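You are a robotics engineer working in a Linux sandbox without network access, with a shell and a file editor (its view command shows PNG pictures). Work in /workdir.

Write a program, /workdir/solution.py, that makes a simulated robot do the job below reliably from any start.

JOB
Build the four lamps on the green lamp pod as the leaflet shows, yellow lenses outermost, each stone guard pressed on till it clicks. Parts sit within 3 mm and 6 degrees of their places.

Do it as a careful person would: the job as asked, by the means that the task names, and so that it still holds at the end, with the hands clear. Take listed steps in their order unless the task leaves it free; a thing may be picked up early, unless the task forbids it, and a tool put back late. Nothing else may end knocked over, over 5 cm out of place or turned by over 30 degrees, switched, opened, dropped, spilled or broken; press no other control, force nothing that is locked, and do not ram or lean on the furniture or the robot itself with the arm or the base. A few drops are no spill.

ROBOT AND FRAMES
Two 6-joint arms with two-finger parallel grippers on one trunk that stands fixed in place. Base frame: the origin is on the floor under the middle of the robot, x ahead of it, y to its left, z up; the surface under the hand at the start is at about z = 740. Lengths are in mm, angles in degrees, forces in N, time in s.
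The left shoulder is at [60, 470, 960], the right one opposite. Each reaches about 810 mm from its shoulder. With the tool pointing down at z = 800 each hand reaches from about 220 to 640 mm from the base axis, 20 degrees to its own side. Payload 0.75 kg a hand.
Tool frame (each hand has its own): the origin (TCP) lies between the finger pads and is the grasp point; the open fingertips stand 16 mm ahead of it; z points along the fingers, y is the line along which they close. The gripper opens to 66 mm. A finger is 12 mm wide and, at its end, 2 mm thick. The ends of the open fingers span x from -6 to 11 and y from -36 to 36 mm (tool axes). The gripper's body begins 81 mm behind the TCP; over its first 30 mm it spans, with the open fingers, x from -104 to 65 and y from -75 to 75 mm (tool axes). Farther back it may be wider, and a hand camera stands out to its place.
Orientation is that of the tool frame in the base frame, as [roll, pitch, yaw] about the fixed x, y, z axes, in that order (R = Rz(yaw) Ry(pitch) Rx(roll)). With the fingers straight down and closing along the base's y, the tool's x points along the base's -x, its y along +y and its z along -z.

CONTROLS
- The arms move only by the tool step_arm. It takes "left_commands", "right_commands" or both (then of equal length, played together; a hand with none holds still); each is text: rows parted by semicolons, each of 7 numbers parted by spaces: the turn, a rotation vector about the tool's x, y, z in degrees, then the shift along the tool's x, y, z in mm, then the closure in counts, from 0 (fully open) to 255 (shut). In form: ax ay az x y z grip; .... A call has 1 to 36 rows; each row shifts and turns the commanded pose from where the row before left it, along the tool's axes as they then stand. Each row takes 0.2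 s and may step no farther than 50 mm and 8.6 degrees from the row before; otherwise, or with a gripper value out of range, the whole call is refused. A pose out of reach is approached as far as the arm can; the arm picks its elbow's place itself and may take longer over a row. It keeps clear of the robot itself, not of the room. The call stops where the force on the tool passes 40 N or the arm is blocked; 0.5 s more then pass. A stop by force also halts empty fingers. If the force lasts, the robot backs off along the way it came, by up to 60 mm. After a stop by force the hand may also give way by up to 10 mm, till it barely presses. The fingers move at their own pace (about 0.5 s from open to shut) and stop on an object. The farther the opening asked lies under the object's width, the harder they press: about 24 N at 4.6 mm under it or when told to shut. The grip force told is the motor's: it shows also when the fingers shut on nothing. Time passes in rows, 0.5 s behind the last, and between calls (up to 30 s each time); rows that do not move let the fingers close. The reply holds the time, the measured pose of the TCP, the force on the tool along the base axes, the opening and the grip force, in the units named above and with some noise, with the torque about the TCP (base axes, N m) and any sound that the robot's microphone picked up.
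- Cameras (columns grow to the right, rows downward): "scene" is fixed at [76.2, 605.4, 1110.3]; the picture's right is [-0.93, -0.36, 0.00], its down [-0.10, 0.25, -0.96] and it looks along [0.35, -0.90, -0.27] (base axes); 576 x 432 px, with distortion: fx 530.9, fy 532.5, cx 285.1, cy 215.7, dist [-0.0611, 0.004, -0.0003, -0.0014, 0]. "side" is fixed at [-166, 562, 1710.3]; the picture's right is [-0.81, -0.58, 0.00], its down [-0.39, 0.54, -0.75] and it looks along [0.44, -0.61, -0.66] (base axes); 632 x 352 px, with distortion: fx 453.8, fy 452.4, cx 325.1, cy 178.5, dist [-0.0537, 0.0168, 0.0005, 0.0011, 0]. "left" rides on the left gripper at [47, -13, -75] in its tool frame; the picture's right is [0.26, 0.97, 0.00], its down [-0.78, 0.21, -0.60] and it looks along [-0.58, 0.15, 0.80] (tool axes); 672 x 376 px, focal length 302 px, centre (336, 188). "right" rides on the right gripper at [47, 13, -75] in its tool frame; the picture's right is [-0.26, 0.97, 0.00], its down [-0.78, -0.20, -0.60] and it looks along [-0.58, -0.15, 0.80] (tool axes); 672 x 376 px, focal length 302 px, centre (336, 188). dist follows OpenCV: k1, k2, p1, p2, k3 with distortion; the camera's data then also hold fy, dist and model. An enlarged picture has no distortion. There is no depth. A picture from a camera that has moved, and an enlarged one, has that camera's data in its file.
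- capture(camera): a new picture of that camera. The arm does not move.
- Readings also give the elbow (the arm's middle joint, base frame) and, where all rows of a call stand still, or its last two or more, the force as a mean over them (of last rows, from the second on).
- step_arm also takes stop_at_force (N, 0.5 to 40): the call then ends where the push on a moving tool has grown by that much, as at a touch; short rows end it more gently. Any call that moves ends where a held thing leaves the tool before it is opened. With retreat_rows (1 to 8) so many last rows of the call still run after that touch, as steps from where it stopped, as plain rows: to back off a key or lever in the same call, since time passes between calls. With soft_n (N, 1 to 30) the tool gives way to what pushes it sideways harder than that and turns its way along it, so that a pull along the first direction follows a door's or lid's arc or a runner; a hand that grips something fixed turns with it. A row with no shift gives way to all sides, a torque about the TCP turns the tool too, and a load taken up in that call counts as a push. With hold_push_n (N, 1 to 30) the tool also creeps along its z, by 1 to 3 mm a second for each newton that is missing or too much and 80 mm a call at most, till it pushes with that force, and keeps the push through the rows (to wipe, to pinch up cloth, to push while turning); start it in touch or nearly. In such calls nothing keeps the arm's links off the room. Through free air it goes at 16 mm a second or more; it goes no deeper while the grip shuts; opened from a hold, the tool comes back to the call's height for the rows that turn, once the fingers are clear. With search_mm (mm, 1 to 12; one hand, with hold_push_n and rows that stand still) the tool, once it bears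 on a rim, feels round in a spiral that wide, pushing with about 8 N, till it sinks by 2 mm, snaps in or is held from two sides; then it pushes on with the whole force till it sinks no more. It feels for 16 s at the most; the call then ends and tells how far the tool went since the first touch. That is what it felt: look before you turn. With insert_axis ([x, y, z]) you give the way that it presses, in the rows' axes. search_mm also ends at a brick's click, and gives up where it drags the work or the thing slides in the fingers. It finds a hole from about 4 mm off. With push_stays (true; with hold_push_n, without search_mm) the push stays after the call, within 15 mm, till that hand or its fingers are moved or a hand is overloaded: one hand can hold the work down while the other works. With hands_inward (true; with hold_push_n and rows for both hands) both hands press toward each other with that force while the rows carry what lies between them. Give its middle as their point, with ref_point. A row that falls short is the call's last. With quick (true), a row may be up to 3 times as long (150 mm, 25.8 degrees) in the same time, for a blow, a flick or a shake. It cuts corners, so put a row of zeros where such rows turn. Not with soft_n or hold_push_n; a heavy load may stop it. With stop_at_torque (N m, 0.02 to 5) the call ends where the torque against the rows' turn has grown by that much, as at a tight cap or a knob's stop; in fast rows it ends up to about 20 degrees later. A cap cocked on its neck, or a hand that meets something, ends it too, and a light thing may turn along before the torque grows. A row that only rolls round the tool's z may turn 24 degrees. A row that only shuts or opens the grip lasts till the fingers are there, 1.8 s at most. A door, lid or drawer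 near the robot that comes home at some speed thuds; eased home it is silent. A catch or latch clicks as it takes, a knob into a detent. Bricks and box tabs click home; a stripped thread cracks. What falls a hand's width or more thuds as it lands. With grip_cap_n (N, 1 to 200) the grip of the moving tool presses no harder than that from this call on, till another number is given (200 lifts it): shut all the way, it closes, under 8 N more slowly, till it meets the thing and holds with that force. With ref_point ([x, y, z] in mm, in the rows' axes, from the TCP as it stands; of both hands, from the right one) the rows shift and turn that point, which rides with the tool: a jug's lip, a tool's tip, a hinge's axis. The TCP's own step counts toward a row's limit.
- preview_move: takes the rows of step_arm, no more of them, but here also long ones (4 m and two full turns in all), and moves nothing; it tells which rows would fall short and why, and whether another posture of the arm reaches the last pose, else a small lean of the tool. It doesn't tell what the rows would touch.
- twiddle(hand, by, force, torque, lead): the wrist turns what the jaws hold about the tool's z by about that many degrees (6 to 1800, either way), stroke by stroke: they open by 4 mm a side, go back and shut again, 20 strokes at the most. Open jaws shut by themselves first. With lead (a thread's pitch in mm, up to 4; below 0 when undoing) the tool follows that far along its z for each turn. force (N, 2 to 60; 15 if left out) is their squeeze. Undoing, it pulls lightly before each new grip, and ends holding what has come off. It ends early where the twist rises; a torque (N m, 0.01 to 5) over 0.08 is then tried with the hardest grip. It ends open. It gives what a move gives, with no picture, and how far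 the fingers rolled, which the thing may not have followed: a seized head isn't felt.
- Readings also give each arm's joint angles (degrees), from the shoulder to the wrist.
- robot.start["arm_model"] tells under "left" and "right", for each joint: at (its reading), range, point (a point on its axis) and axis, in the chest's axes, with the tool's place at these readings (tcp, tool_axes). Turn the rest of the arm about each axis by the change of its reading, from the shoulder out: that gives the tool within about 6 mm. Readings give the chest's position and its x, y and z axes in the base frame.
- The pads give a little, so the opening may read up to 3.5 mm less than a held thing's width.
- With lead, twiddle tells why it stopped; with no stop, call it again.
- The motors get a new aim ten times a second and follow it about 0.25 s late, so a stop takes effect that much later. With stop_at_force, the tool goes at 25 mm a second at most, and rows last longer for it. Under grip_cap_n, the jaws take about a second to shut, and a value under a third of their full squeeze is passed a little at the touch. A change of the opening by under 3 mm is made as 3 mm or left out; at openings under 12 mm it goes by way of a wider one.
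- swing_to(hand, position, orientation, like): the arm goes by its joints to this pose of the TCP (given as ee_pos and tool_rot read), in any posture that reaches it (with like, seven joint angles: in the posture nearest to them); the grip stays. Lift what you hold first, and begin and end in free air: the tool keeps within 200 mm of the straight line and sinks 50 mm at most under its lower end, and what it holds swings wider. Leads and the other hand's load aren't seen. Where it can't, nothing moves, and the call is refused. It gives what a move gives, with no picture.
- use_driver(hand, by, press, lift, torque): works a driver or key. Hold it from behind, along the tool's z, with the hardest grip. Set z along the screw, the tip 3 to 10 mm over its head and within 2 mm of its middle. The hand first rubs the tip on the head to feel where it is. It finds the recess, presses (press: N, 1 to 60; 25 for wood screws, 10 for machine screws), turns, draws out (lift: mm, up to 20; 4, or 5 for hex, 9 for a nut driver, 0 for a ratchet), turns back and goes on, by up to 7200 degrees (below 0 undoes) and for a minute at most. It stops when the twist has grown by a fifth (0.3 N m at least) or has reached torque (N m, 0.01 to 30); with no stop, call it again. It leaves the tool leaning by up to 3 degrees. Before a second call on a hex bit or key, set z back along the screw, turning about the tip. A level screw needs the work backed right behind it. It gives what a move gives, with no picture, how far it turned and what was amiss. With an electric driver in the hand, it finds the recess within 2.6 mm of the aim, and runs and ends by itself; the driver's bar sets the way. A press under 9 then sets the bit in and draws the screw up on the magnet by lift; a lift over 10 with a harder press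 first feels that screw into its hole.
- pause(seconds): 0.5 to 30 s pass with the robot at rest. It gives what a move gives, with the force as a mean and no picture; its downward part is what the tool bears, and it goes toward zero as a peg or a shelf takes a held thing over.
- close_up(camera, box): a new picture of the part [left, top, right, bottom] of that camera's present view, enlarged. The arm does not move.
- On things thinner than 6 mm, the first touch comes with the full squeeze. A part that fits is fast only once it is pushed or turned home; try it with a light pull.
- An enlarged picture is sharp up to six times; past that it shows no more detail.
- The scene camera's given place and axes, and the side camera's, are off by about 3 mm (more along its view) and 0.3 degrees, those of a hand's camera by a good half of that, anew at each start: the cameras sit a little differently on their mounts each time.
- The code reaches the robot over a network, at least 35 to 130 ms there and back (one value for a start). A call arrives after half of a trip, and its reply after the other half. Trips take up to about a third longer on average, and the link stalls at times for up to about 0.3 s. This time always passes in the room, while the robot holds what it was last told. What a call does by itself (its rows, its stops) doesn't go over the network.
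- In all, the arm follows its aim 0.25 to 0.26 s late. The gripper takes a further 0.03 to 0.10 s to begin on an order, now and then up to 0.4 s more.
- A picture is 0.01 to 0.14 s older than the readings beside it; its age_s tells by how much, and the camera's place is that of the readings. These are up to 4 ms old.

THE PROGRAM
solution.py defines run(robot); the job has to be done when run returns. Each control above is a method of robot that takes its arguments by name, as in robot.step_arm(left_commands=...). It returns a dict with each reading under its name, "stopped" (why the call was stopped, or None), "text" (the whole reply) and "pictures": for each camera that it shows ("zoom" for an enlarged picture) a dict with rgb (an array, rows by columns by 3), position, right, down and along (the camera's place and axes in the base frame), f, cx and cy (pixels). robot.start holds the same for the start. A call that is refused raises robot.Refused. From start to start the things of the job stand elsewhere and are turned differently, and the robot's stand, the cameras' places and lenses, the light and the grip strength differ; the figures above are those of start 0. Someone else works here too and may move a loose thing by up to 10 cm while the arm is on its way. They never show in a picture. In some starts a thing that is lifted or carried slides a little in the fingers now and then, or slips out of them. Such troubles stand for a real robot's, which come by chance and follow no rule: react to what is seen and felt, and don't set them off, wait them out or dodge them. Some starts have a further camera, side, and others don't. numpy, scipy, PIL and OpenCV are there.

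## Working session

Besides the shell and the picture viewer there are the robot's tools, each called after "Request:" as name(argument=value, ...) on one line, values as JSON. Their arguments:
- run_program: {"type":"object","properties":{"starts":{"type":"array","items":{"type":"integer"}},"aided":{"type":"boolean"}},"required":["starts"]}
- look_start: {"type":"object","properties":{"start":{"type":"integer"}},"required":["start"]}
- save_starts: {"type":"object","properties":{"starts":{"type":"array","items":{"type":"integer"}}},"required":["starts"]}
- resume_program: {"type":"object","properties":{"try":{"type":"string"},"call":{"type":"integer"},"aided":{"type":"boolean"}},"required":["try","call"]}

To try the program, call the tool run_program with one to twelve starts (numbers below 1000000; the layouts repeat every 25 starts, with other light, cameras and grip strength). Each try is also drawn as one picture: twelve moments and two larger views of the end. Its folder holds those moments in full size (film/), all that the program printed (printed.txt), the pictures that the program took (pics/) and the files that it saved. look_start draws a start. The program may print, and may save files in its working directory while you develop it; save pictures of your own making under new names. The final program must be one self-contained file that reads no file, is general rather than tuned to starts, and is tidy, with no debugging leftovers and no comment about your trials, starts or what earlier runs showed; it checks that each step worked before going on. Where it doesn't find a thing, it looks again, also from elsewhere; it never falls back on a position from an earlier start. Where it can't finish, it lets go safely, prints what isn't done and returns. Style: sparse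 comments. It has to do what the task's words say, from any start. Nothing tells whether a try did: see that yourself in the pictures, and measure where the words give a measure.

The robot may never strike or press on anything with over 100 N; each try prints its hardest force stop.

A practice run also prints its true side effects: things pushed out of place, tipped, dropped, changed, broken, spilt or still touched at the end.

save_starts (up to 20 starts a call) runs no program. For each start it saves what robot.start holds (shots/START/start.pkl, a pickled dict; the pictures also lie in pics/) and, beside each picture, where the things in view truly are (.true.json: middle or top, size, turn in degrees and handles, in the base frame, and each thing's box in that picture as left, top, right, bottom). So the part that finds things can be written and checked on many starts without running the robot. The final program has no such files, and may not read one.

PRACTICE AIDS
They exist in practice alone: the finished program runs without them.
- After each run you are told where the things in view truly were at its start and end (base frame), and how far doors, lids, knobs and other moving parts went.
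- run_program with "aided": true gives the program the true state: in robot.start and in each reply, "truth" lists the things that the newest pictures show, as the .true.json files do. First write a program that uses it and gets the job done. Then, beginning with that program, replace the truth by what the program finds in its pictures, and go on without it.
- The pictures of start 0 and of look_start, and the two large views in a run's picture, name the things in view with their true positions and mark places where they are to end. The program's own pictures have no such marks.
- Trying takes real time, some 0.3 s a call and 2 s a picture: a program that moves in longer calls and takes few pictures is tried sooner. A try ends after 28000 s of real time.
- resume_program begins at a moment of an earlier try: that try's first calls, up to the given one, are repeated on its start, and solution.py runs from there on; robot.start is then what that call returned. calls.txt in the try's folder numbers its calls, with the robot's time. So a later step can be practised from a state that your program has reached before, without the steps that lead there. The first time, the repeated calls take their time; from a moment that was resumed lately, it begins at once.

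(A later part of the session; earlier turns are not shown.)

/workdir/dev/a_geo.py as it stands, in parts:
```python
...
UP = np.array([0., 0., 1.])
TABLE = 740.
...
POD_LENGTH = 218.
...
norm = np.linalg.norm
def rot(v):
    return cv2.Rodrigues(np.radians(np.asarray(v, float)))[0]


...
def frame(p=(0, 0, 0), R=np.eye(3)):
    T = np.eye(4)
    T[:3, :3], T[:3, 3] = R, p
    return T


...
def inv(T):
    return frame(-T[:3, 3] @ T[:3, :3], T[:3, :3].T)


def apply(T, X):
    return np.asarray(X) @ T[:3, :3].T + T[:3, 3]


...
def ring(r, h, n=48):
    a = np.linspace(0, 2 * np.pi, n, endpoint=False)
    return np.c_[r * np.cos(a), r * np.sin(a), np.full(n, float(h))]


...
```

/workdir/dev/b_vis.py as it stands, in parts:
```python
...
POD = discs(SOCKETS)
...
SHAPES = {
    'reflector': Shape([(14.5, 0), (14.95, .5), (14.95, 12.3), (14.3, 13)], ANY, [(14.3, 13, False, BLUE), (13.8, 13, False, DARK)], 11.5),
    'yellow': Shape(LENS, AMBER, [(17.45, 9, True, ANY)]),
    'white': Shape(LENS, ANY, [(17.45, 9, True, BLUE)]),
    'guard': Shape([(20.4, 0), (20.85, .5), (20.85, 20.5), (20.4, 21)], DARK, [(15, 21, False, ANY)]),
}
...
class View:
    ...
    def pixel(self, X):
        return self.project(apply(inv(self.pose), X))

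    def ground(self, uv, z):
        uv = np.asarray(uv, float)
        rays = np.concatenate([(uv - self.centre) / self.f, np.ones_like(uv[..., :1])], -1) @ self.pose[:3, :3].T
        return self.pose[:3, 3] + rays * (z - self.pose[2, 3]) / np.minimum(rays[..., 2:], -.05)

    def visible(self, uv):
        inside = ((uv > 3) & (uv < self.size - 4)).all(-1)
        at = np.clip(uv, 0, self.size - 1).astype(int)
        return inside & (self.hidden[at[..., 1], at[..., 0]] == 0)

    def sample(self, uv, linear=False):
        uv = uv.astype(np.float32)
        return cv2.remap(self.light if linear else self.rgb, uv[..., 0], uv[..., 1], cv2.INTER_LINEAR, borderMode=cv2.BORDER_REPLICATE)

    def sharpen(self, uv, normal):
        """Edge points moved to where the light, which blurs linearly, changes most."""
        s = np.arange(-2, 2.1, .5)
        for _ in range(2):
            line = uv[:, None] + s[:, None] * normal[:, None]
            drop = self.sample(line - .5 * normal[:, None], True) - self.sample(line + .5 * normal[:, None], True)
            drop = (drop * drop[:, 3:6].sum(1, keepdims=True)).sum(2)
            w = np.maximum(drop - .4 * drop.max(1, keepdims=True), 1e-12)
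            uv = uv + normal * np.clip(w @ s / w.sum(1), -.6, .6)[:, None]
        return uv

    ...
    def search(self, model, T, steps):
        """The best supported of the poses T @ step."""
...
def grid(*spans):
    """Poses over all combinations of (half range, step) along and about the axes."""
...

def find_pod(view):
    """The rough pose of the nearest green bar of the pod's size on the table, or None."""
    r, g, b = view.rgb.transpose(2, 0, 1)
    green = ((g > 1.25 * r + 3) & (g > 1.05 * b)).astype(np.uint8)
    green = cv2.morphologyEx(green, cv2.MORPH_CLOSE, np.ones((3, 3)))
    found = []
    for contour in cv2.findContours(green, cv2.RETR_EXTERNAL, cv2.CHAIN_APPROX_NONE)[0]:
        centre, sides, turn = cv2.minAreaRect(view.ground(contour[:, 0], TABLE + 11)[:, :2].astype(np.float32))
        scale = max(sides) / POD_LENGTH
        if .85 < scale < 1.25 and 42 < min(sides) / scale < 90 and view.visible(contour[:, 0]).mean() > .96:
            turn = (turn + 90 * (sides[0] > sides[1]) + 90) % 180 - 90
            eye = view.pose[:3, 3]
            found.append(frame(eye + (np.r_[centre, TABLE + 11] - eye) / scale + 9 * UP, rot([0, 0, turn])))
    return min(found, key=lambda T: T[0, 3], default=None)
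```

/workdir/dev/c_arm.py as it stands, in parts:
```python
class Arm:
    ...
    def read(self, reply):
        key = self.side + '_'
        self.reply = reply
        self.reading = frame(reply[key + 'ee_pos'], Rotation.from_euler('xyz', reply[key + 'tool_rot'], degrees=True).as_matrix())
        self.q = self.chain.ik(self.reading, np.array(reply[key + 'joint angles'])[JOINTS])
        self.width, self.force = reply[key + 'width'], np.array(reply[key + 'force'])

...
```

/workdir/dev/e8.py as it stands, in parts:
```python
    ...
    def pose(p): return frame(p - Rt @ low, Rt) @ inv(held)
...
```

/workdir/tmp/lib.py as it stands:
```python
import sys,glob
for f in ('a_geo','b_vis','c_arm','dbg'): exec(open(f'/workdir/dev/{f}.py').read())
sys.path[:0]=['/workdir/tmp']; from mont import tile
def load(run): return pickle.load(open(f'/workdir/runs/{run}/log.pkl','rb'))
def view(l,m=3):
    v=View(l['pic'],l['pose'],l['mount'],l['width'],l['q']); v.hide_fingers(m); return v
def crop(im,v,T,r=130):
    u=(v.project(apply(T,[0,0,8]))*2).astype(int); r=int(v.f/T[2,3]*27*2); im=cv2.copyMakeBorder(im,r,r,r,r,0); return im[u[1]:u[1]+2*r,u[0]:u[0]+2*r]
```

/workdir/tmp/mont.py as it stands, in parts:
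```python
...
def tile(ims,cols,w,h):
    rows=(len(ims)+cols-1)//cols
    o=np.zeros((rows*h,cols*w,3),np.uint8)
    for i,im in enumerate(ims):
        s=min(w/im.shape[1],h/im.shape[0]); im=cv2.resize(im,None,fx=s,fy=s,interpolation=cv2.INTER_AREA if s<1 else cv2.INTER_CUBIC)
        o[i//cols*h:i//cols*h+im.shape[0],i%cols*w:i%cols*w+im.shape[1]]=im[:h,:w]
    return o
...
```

View /workdir/tmp/a.png

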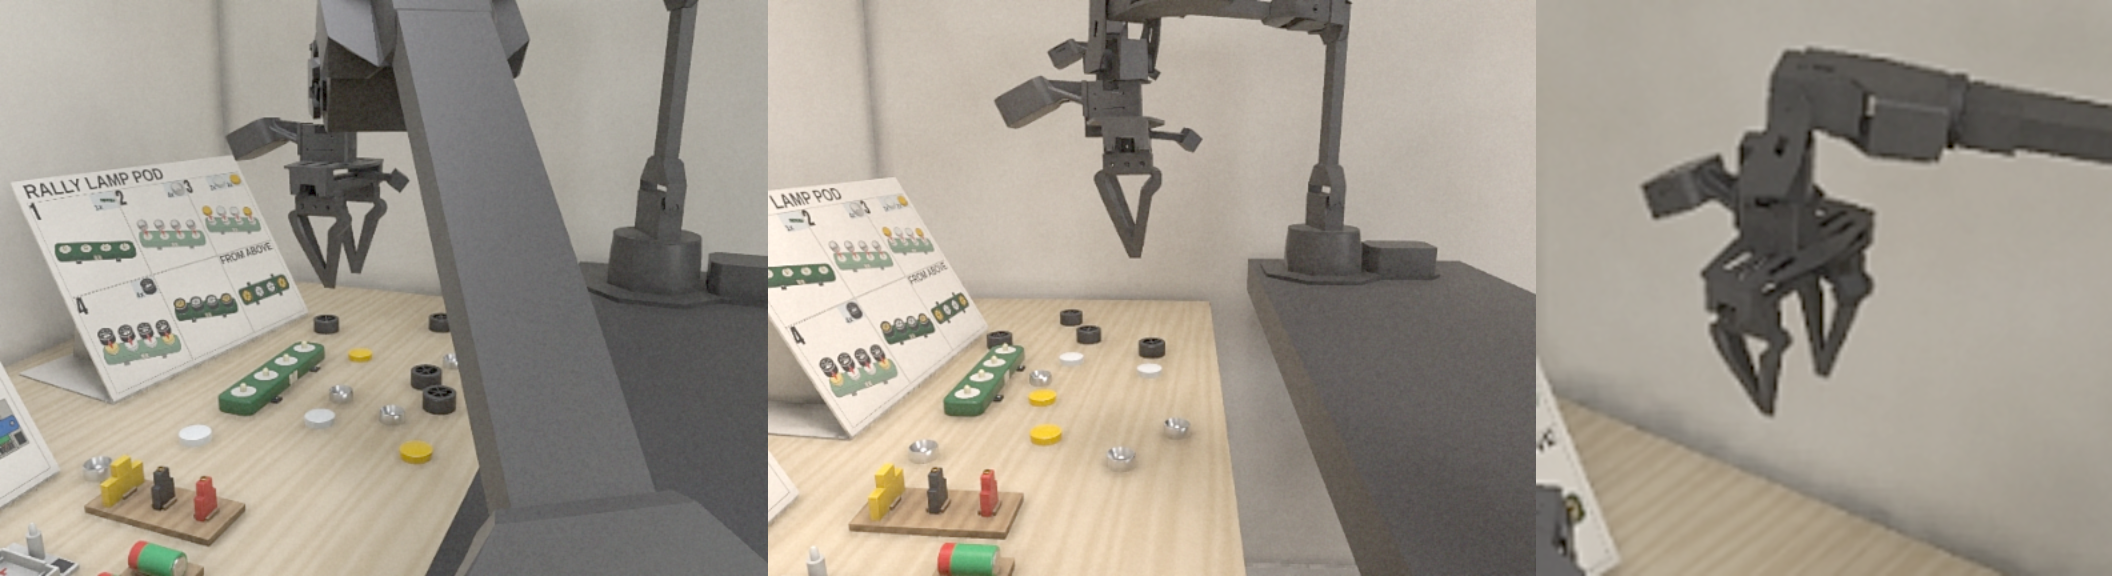

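```bash
cd /workdir && cat tmp/mont.py && cat > tmp/c1.py <<'E'
exec(open('/workdir/tmp/lib.py').read())
ims=[]
for r in ('020_start6','020_start12','019_start16','019_start18'):
    L=[l for l in load(r) if l['tag']=='survey']
    for l in [L[i] for i in (len(L)//2-1,len(L)//2,len(L)//2+1)]:
        v=view(l); c=np.log(v.rgb+4); w=c[...,0]-c[...,2]; m=2*c[...,1]-c[...,0]-c[...,2]; b=c[...,1]
        ok=(v.hidden==0)&(w>.15)&(w<.7)&(b>np.log(90))
        w0,m0,b0=[np.median(x[ok]) for x in (w,m,b)]
        print(r,'%.2f %.2f %.0f'%(w0,m0,np.exp(b0)),v.noise, np.percentile(w[ok]-w0,[5,95]),np.percentile(m[ok]-m0,[5,95]),np.percentile(b[ok]-b0,[2,98]))
        im=v.raw[:,:,::-1].copy()
        wood=(abs(w-w0)<.13)&(abs(m-m0)<.1)&(b-b0>-.6)&(b-b0<.35)
        im[wood]=(im[wood]*.4+[100,0,100]).astype(np.uint8); ims.append(im)
cv2.imwrite('/workdir/tmp/a.png',tile(ims,3,640,358))
E
python tmp/c1.py
```

```text
import pickle,cv2,numpy as np,sys
def tile(ims,cols,w,h):
    rows=(len(ims)+cols-1)//cols
    o=np.zeros((rows*h,cols*w,3),np.uint8)
    for i,im in enumerate(ims):
        s=min(w/im.shape[1],h/im.shape[0]); im=cv2.resize(im,None,fx=s,fy=s,interpolation=cv2.INTER_AREA if s<1 else cv2.INTER_CUBIC)
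        o[i//cols*h:i//cols*h+im.shape[0],i%cols*w:i%cols*w+im.shape[1]]=im[:h,:w]
    return o
if __name__=='__main__':
  for cam in ['scene','side']:
    ims=[]
    for s in range(12):
        d=pickle.load(open(f'shots/{s}/start.pkl','rb'))
        if cam in d['pictures']:
            im=d['pictures'][cam]['rgb'][:,:,::-1].copy(); cv2.putText(im,str(s),(5,25),0,.8,(0,0,255),2); ims.append(im)
    cv2.imwrite(f'tmp/m_{cam}.png',tile(ims,3,600,432 if cam=='scene' else 352))
020_start6 0.30 0.12 160 6.3664865 [-0.06  0.06] [-0.03  0.03] [-0.47  0.23]
020_start6 0.27 0.10 176 6.784151 [-0.05  0.06] [-0.02  0.04] [-0.46  0.14]
020_start6 0.29 0.10 166 7.478383 [-0.05  0.09] [-0.02  0.04] [-0.4   0.22]
020_start12 0.35 0.11 135 5.434107 [-0.2   0.06] [-0.07  0.02] [-0.38  0.26]
020_start12 0.34 0.09 163 5.7285557 [-0.08  0.06] [-0.03  0.03] [-0.51  0.16]
020_start12 0.34 0.09 153 6.016883 [-0.17  0.06] [-0.05  0.04] [-0.51  0.17]
019_start16 0.33 0.10 144 4.5759287 [-0.17  0.09] [-0.05  0.03] [-0.41  0.27]
019_start16 0.33 0.10 153 4.5740314 [-0.14  0.11] [-0.05  0.04] [-0.38  0.22]
019_start16 0.37 0.11 147 6.592821 [-0.16  0.08] [-0.06  0.03] [-0.35  0.29]
019_start18 0.31 0.11 132 5.730429 [-0.15  0.08] [-0.05  0.03] [-0.37  0.23]
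019_start18 0.30 0.11 130 5.800037 [-0.14  0.1 ] [-0.06  0.04] [-0.3  0.2]
019_start18 0.33 0.11 142 7.072918 [-0.07  0.08] [-0.03  0.03] [-0.33  0.27]
```

View /workdir/tmp/a.png

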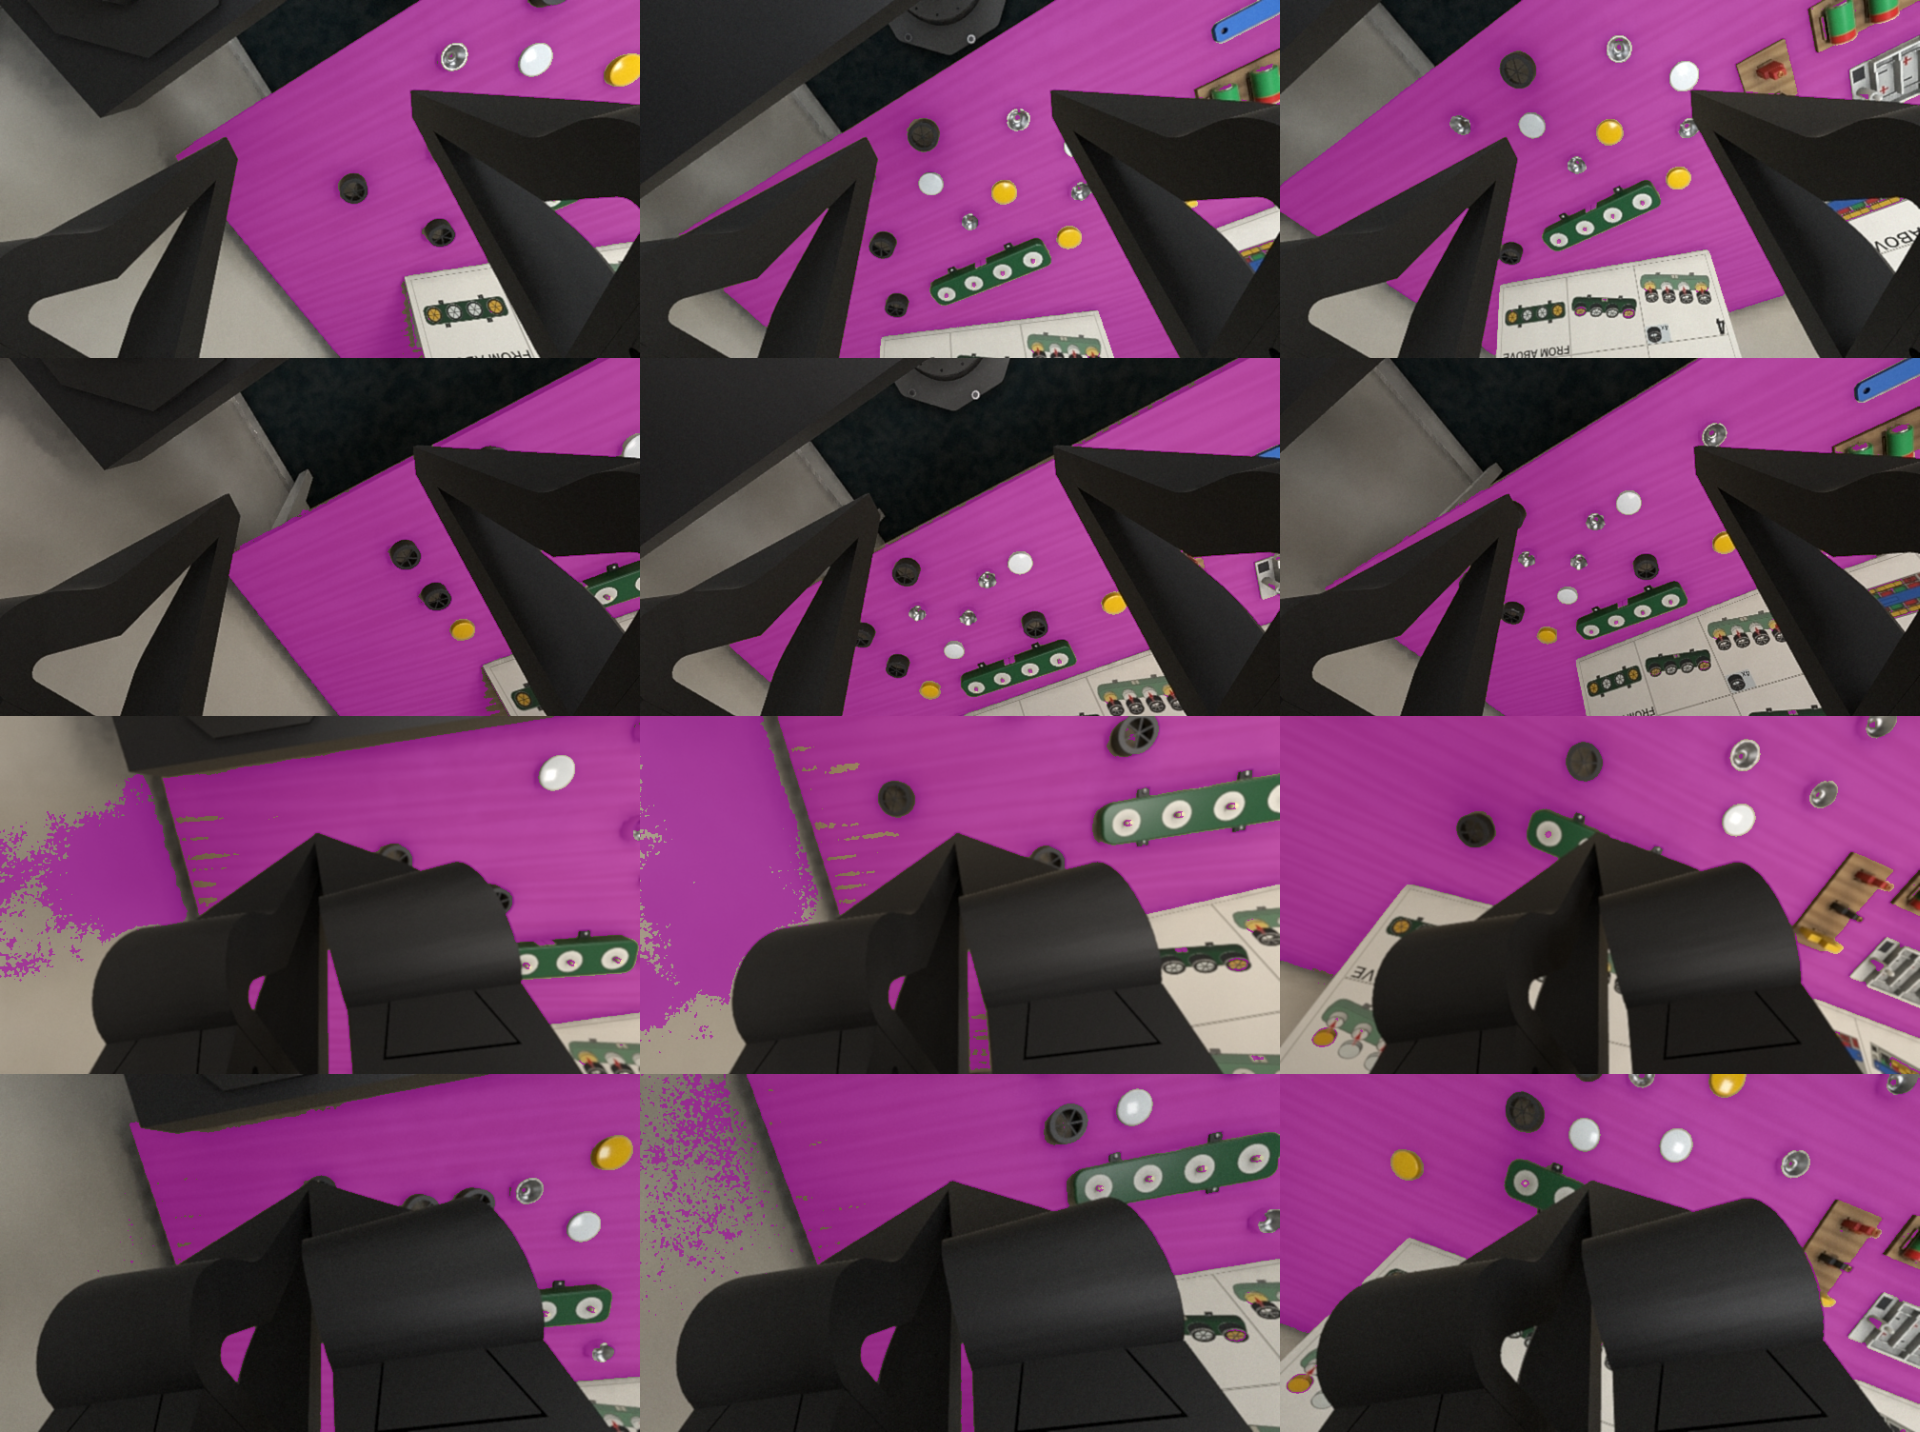

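```bash
cd /workdir && python - <<'E'
s=open('dev/b_vis.py').read()
i=s.index('def find_pod(view):')
s=s[:i]+'''def find_pod(view):
    """The rough pose of the nearest green bar of the pod's size that lies on wood, and that wood's colour."""
    r, g, b = view.rgb.transpose(2, 0, 1)
    green = ((g > 1.25 * r + 3) & (g > 1.05 * b)).astype(np.uint8)
    green = cv2.morphologyEx(green, cv2.MORPH_CLOSE, np.ones((3, 3)))
    found = []
    for contour in cv2.findContours(green, cv2.RETR_EXTERNAL, cv2.CHAIN_APPROX_NONE)[0]:
        centre, sides, turn = cv2.minAreaRect(view.ground(contour[:, 0], TABLE + 11)[:, :2].astype(np.float32))
        scale = max(sides) / POD_LENGTH
        if .85 < scale < 1.2 and 42 < min(sides) / scale < 90 and view.visible(contour[:, 0]).mean() > .96:
            turn = (turn + 90 * (sides[0] > sides[1]) + 90) % 180 - 90
            eye = view.pose[:3, 3]
            T = frame(eye + (np.r_[centre, TABLE + 11] - eye) / scale + 9 * UP, rot([0, 0, turn]))
            around = np.array([[x, y, -20] for x in (-60, -50, -40, 55) for y in range(-110, 111, 10)])
            wood = np.median(view.tones(view.pixel(apply(T, around))), 0)[:2]
            paper = np.median(view.tones(view.pixel(apply(T, POD.parts[0][0] * [.7, 1, 1]))), 0)
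            if wood[0] > .15:
                found.append((T, wood))
    return min(found, key=lambda f: f[0][0, 3], default=(None, None))


class Sorting:
    """A view's pixels sorted by colour, as told against the table's."""

    def __init__(self, view, wood):
        self.view = view
        tone = view.tones()
        like = (abs(tone[..., :2] - wood) < [.13, .1]).all(2) & (view.hidden == 0) & (view.rgb[..., 1] > 50)
        warm, green, bright = (tone - (np.median(tone[like], 0) if like.any() else [*wood, 5])).transpose(2, 0, 1)
        self.bare = (abs(warm) < .14) & (abs(green) < .1) & (bright > -.65) & (bright < .4)
        self.amber = (warm > .45) & (green > 0)
        self.dark = (bright < -.45) & (warm < .2) & (green < .2) & ~self.bare
        self.pale = (bright > -.45) & (warm < -.1) & (green < .2)

    def share(self, mask, X):
        uv = self.view.pixel(X)
        at = uv[self.view.visible(uv)].round().astype(int)
        return mask[at[:, 1], at[:, 0]].mean() if len(at) else 0

    def matches(self, kind, T):
        """Whether the colours on a part of this kind at pose T are right."""
        shape = SHAPES[kind]
        top = apply(T, np.vstack([ring(k * shape.radius, shape.height - 2, 24) for k in (.3, .5, .7, .85)]))
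        if kind == 'reflector':
            return self.share(self.bare | self.amber, top) < .6
        return self.share({'yellow': self.amber, 'white': self.pale, 'guard': self.dark}[kind], top) > .65

    def stands_free(self, kind, T):
        return self.share(self.bare, apply(T, ring(SHAPES[kind].radius + 14, 4))) > .5

    def blobs(self):
        """Where on the table patches of about a part's size lie."""
        view, found = self.view, []
        for mask in (~self.bare, self.amber, self.dark, self.pale):
            mask = cv2.morphologyEx((mask & (view.hidden == 0)).astype(np.uint8), cv2.MORPH_CLOSE, np.ones((3, 3)))
            for contour in cv2.findContours(mask, cv2.RETR_LIST, cv2.CHAIN_APPROX_NONE)[0]:
                centre, sides, _ = cv2.minAreaRect(view.ground(contour[:, 0], TABLE + 7)[:, :2].astype(np.float32))
                if min(sides) > 20 and max(sides) < 80 and all(norm(centre - p[:2]) > 8 for p in found):
                    found.append(np.r_[centre, TABLE])
        return found

    def identify(self, p):
        """The kind and fit of the loose part near p, or None."""
        view, best = self.view, None
        for kind, shape in SHAPES.items():
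            if self.matches(kind, frame(p)):
                start = view.search(shape, inv(view.pose) @ frame(p), grid((6, 1), (6, 1)))
                fit = view.fit(shape, start, [5, 5, 5, 1, 1, .01], ranges=(3, 2, 1.5))
                good = fit.cover > .5 and fit.seen > .75 and abs(fit.p[2] - TABLE) < 16
                if good and self.stands_free(kind, fit.world) and (best is None or fit.cover > best[1].cover):
                    best = kind, fit
        return best
'''
s=s.replace("            paper = np.median(view.tones(view.pixel(apply(T, POD.parts[0][0] * [.7, 1, 1]))), 0)\n","")
s=s.replace('''    def sharpen(self, uv, normal):''','''    def tones(self, uv=None):
        """Warmth, greenness and brightness, as logarithms."""
        rgb = self.rgb if uv is None else self.sample(uv[None])[0]
        return np.log(rgb + 4) @ np.array([[1, -1, 0], [0, 2, 1], [-1, -1, 0]], np.float32)

    def sharpen(self, uv, normal):''')
open('dev/b_vis.py','w').write(s)
E
cat >> tmp/lib.py <<'E'

import json
KIND={'reflector':'reflector','yellow lamp lens':'yellow','white lamp lens':'white','stone guard':'guard'}
def truth(s):
    T={}
    for f in glob.glob(f'/workdir/shots/{s%25}/pics/*.true.json'):
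        t=json.load(open(f))
        for x in (t if isinstance(t,list) else t['things']):
            if x['name'] in KIND: T[tuple(x['centre'])]=KIND[x['name']]
    return [(k,np.array(p)) for p,k in T.items()]
E
cat > tmp/c2.py <<'E'
exec(open('/workdir/tmp/lib.py').read())
import time
for r in ('020_start6','020_start12','019_start16','019_start18','019_start6','019_start12'):
    L=[l for l in load(r) if l['tag']=='survey']; TR=truth(int(r.split('start')[1])); seen={i:[] for i in range(len(TR))}
    t0=time.time(); false=[]
    for n,l in enumerate(L):
        v=view(l); S=Sorting(v,np.array([.32,.1]))
        for p in S.blobs():
            if not(170<p[0]<l['pod'][0,3]+90 and -600<p[1]<200): continue
            b=S.identify(p); i=min(seen,key=lambda i:norm(TR[i][1][:2]-p[:2]))
            near=norm(TR[i][1][:2]-p[:2])<22
            if b and near and b[0]==TR[i][0]: seen[i].append('%.2f'%b[1].cover+'(%d,%d,%d)'%tuple(b[1].p-np.r_[TR[i][1][:2],TABLE]))
            elif b: false.append((n,b[0],b[1].p.round(),round(b[1].cover,2),TR[i][0] if near else ''))
            elif near: seen[i].append('x%d'%n)
    print(r,'%.1fs'%(time.time()-t0),'false',false)
    for i in seen: print('  ',TR[i][0],TR[i][1][:2],*seen[i])
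E
python tmp/c2.py
```

```text
020_start6 1.8s false [(3, 'white', array([ 459., -124.,  739.]), np.float64(0.59), 'reflector'), (4, 'white', array([ 323., -230.,  740.]), np.float64(0.63), 'reflector'), (7, 'white', array([ 578., -244.,  741.]), np.float64(0.7), ''), (8, 'white', array([ 456., -124.,  738.]), np.float64(0.55), 'reflector')]
   reflector [491.  31.] x5 x6 x7
   yellow [564. -13.] 0.80(-8,11,-1) 0.76(-8,11,-2) 0.82(-8,13,-2) 0.90(-9,13,-2) x9
   reflector [ 460. -135.] x5 0.52(-6,9,0) 0.51(-6,12,0) x9
   white [423.  53.] 0.70(-9,8,-1)
   reflector [ 323. -239.] x6 x7
   white [ 376. -156.] 0.78(-3,10,0) 0.74(-5,8,0) 0.71(-5,8,0) 0.75(-5,9,-1)
   reflector [351.  -3.] 0.56(-5,8,-1) 0.59(-6,7,-1)
   yellow [441. -67.] 0.90(-3,12,0) 0.78(-6,9,-1) 0.79(-6,9,-2) 0.84(-6,10,-2)
   guard [ 421. -424.] 0.84(0,11,0) 0.88(0,10,0) 0.84(1,10,0) 0.83(0,8,-2) 0.82(0,9,-2)
   guard [ 308. -123.] 0.74(-5,6,-1) 0.78(-6,6,-2)
   guard [ 431. -285.] x3 0.72(-2,8,-1) 0.76(-1,9,-2) 0.86(-2,9,-3)
   guard [ 554. -343.] 0.94(0,14,0) 0.81(0,14,0) 0.78(1,13,-1) 0.80(2,12,-1) 0.67(0,8,-2) x6 0.82(-1,12,-2)
020_start12 2.3s false [(3, 'white', array([ 522., -175.,  738.]), np.float64(0.6), 'reflector'), (8, 'white', array([ 467., -114.,  739.]), np.float64(0.53), 'reflector'), (10, 'white', array([ 475., -247.,  741.]), np.float64(0.65), 'reflector')]
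   reflector [434.  77.] x7
   yellow [ 650. -336.] 0.82(0,5,-1) 0.79(0,5,-1) 0.80(0,4,-1) 0.80(0,4,-1) 0.84(0,4,-1) 0.79(-1,3,-1) 0.77(0,4,-1) 0.78(0,4,-1) 0.95(2,4,0) 0.96(0,4,0)
   reflector [ 468. -116.] 0.58(-1,3,1) x6 x7 x9
   white [ 577. -239.] x2 0.82(0,2,-2) 0.76(0,3,-1) 0.74(0,3,-1) 0.69(0,3,0) 0.82(1,3,0) 0.95(0,2,-1)
   reflector [ 473. -249.] 0.54(0,4,-1) 0.58(-3,3,1) 0.55(-1,4,0) 0.63(-1,3,0)
   white [467. -59.] x4 x5 0.86(-2,3,0) 0.77(-2,4,-1) 0.79(-2,3,0) x9
   reflector [ 520. -178.] 0.60(-2,3,0) 0.60(-3,5,0) 0.61(-2,4,0) 0.60(-2,4,1) 0.60(0,5,0) x11
   yellow [604.  41.] x6 x7 0.87(-2,4,-1) x10
   guard [583. -87.] 0.97(0,6,-1) 0.86(-1,3,-1) 0.78(0,4,-1) 0.78(0,4,-2) 0.88(0,2,-2) x11
   guard [ 397. -221.] 0.96(0,4,0) 0.76(-1,1,-1) 0.90(0,1,-2) 0.92(0,0,-1)
   guard [ 469. -365.] 0.89(0,3,0) 0.82(0,3,-1) 0.84(1,3,-1) x6 0.86(1,0,-1)
   guard [ 561. -351.] 0.93(0,4,-1) 0.89(0,3,-1) 0.83(0,3,-1) 0.86(1,3,-1) 0.69(0,0,-2) x7 0.82(2,0,-1)
019_start16 0.9s false [(4, 'white', array([308., -73., 740.]), np.float64(0.58), 'reflector')]
   reflector [305.  36.] x0 x4 x5
   yellow [478. -10.] 0.75(7,-11,-2) 0.76(5,-9,-3)
   reflector [196. -74.] x1
   white [364. -34.] 0.68(7,-9,-1) 0.69(5,-5,-1) x5
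   reflector [226.  43.] 0.57(8,-5,0) x4
   white [ 229. -167.] x1 0.71(4,-1,0)
   reflector [302. -67.] x0
   yellow [461.  63.]
   guard [ 393. -504.] 0.88(0,-11,0) 0.82(-2,-3,0)
   guard [ 374. -228.] x3 0.81(1,-6,0)
   guard [ 500. -331.] 0.82(3,-12,-1) 0.80(0,-9,0)
   guard [ 307. -349.] 0.81(1,-7,1)
019_start18 0.9s false [(2, 'white', array([534., -87., 740.]), np.float64(0.64), 'reflector'), (2, 'white', array([ 468., -102.,  741.]), np.float64(0.62), '')]
   reflector [329.  -4.] x0 x4 x5
   yellow [ 506. -453.] 0.84(-5,8,-1) 0.76(-7,9,-1)
   reflector [ 305. -205.] x2
   white [ 387. -244.] 0.70(-10,9,0) 0.92(-10,7,-1)
   reflector [219.  47.] 0.54(-12,5,0)
   white [ 359. -138.] 0.75(-10,6,-1) 0.82(-10,8,0) 1.00(-12,8,-1)
   reflector [543. -97.] 0.55(-14,9,0) x3 x5
   yellow [ 276. -116.] 0.76(-10,7,-1) x4
   guard [ 312. -267.] 0.77(-8,5,0)
   guard [ 389. -318.] 0.88(-7,6,-1) 0.97(-8,8,2) x3 0.86(-9,7,0)
   guard [ 311. -330.] 0.84(-7,5,0)
   guard [ 270. -450.]
019_start6 0.9s false [(2, 'white', array([ 321., -231.,  740.]), np.float64(0.51), 'reflector'), (4, 'white', array([481.,  44., 737.]), np.float64(0.55), 'reflector')]
   reflector [491.  31.] x5
   yellow [564. -13.] 0.65(-12,11,0) 0.82(-11,13,-2)
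   reflector [ 460. -135.] 0.54(-9,8,0) x2 0.63(-7,12,0)
   white [423.  53.] 0.86(-11,9,1) 0.78(-13,10,0)
   reflector [ 323. -239.] x1
   white [ 376. -156.] 0.84(-8,7,0) 0.79(-5,8,0)
   reflector [351.  -3.] x0
   yellow [441. -67.] 0.79(-9,8,-1) x2 0.68(-9,11,-1)
   guard [ 421. -424.] 0.88(-2,6,0) x3
   guard [ 308. -123.] x0 0.96(-6,8,-1)
   guard [ 431. -285.] 0.86(-4,8,0) x4
   guard [ 554. -343.] 0.87(-2,13,0) 0.88(-3,12,0)
019_start12 0.9s false []
   reflector [434.  77.]
   yellow [ 650. -336.] 0.68(0,5,-1) 0.70(0,2,-1)
   reflector [ 468. -116.] 0.53(0,0,0) 0.53(0,1,1)
   white [ 577. -239.] 0.74(0,4,0) 0.81(0,2,0)
   reflector [ 473. -249.] x0
   white [467. -59.] 0.86(1,-1,-1) x2
   reflector [ 520. -178.] 0.55(0,-1,0) x4
   yellow [604.  41.] 0.87(-1,5,-1) 0.79(-1,2,-2)
   guard [583. -87.] 0.88(2,-1,-2) 0.94(1,4,-1) 0.94(0,3,-1) 0.91(0,2,-2)
   guard [ 397. -221.]
   guard [ 469. -365.] 0.94(2,-2,-1)
   guard [ 561. -351.] 0.85(0,4,0) 0.94(0,2,0)
```

```bash
cd /workdir && cat > tmp/c3.py <<'E'
exec(open('/workdir/tmp/lib.py').read())
rows={}; ims=[]
for r in ('020_start6','020_start12','019_start16','019_start18','019_start6','019_start12'):
    L=[l for l in load(r) if l['tag']=='survey']; TR=truth(int(r.split('start')[1]))
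    for n,l in enumerate(L):
        v=view(l); S=Sorting(v,np.array([.32,.1]))
        for p in S.blobs():
            if not(170<p[0]<l['pod'][0,3]+90 and -600<p[1]<200): continue
            k,t=min(TR,key=lambda t:norm(t[1][:2]-p[:2]))
            if norm(t[:2]-p[:2])>22 or k not in('white','reflector'): continue
            if not v.visible(v.pixel(p+ring(19,6))).all(): continue
            top=p+np.vstack([ring(r_,9,24) for r_ in (2,5,8,11)])
            b=v.tones(v.pixel(top))
            grad=np.median(abs(b[:,2]-np.roll(b[:,2],3)))
            fs=[]
            for kind in ('reflector','white'):
                sh=SHAPES[kind]; f=v.fit(sh,v.search(sh,inv(v.pose)@frame(p),grid((6,1),(6,1))),[5,5,5,1,1,.01],ranges=(3,2,1.5)); fs.append(f.cover)
            rows.setdefault(k,[]).append([np.subtract(*np.percentile(b[:,2],[85,15])),grad,S.share(S.pale,top),S.share(S.bare,top),S.share(S.bare,p+ring(29,4)),*fs,norm(v.pose[:3,3]-p)])
            u=v.pixel(p+6*UP).astype(int); im=cv2.copyMakeBorder(v.raw[:,:,::-1],30,30,30,30,0); ims.append((k,im[u[1]+5:u[1]+55,u[0]+5:u[0]+55]))
for k in rows:
    a=np.array(rows[k]); print(k,len(a)); print(np.percentile(a,[0,5,25,50,75,95,100],axis=0))
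cv2.imwrite('tmp/a.png',tile([i for k,i in sorted(ims,key=lambda t:t[0])],16,100,100))
E
python tmp/c3.py
```

```text
reflector 44
[[  0.28   0.08   0.45   0.     0.94   0.3    0.3  349.99]
 [  0.4    0.11   0.65   0.     1.     0.37   0.38 370.38]
 [  0.53   0.15   0.75   0.02   1.     0.44   0.46 403.13]
 [  0.59   0.16   0.84   0.04   1.     0.51   0.52 439.88]
 [  0.65   0.19   0.88   0.05   1.     0.57   0.58 469.98]
 [  0.74   0.21   0.94   0.09   1.     0.61   0.64 525.08]
 [  0.77   0.21   0.96   0.17   1.     0.63   0.65 586.34]]
white 28
[[  0.01   0.     1.     0.     0.83   0.15   0.68 340.47]
 [  0.02   0.     1.     0.     0.92   0.19   0.69 362.29]
 [  0.02   0.01   1.     0.     1.     0.23   0.74 402.44]
 [  0.03   0.01   1.     0.     1.     0.28   0.78 428.37]
 [  0.04   0.01   1.     0.     1.     0.33   0.83 459.  ]
 [  0.15   0.02   1.     0.     1.     0.36   0.94 532.58]
 [  0.17   0.03   1.     0.     1.     0.37   1.   560.81]]
```

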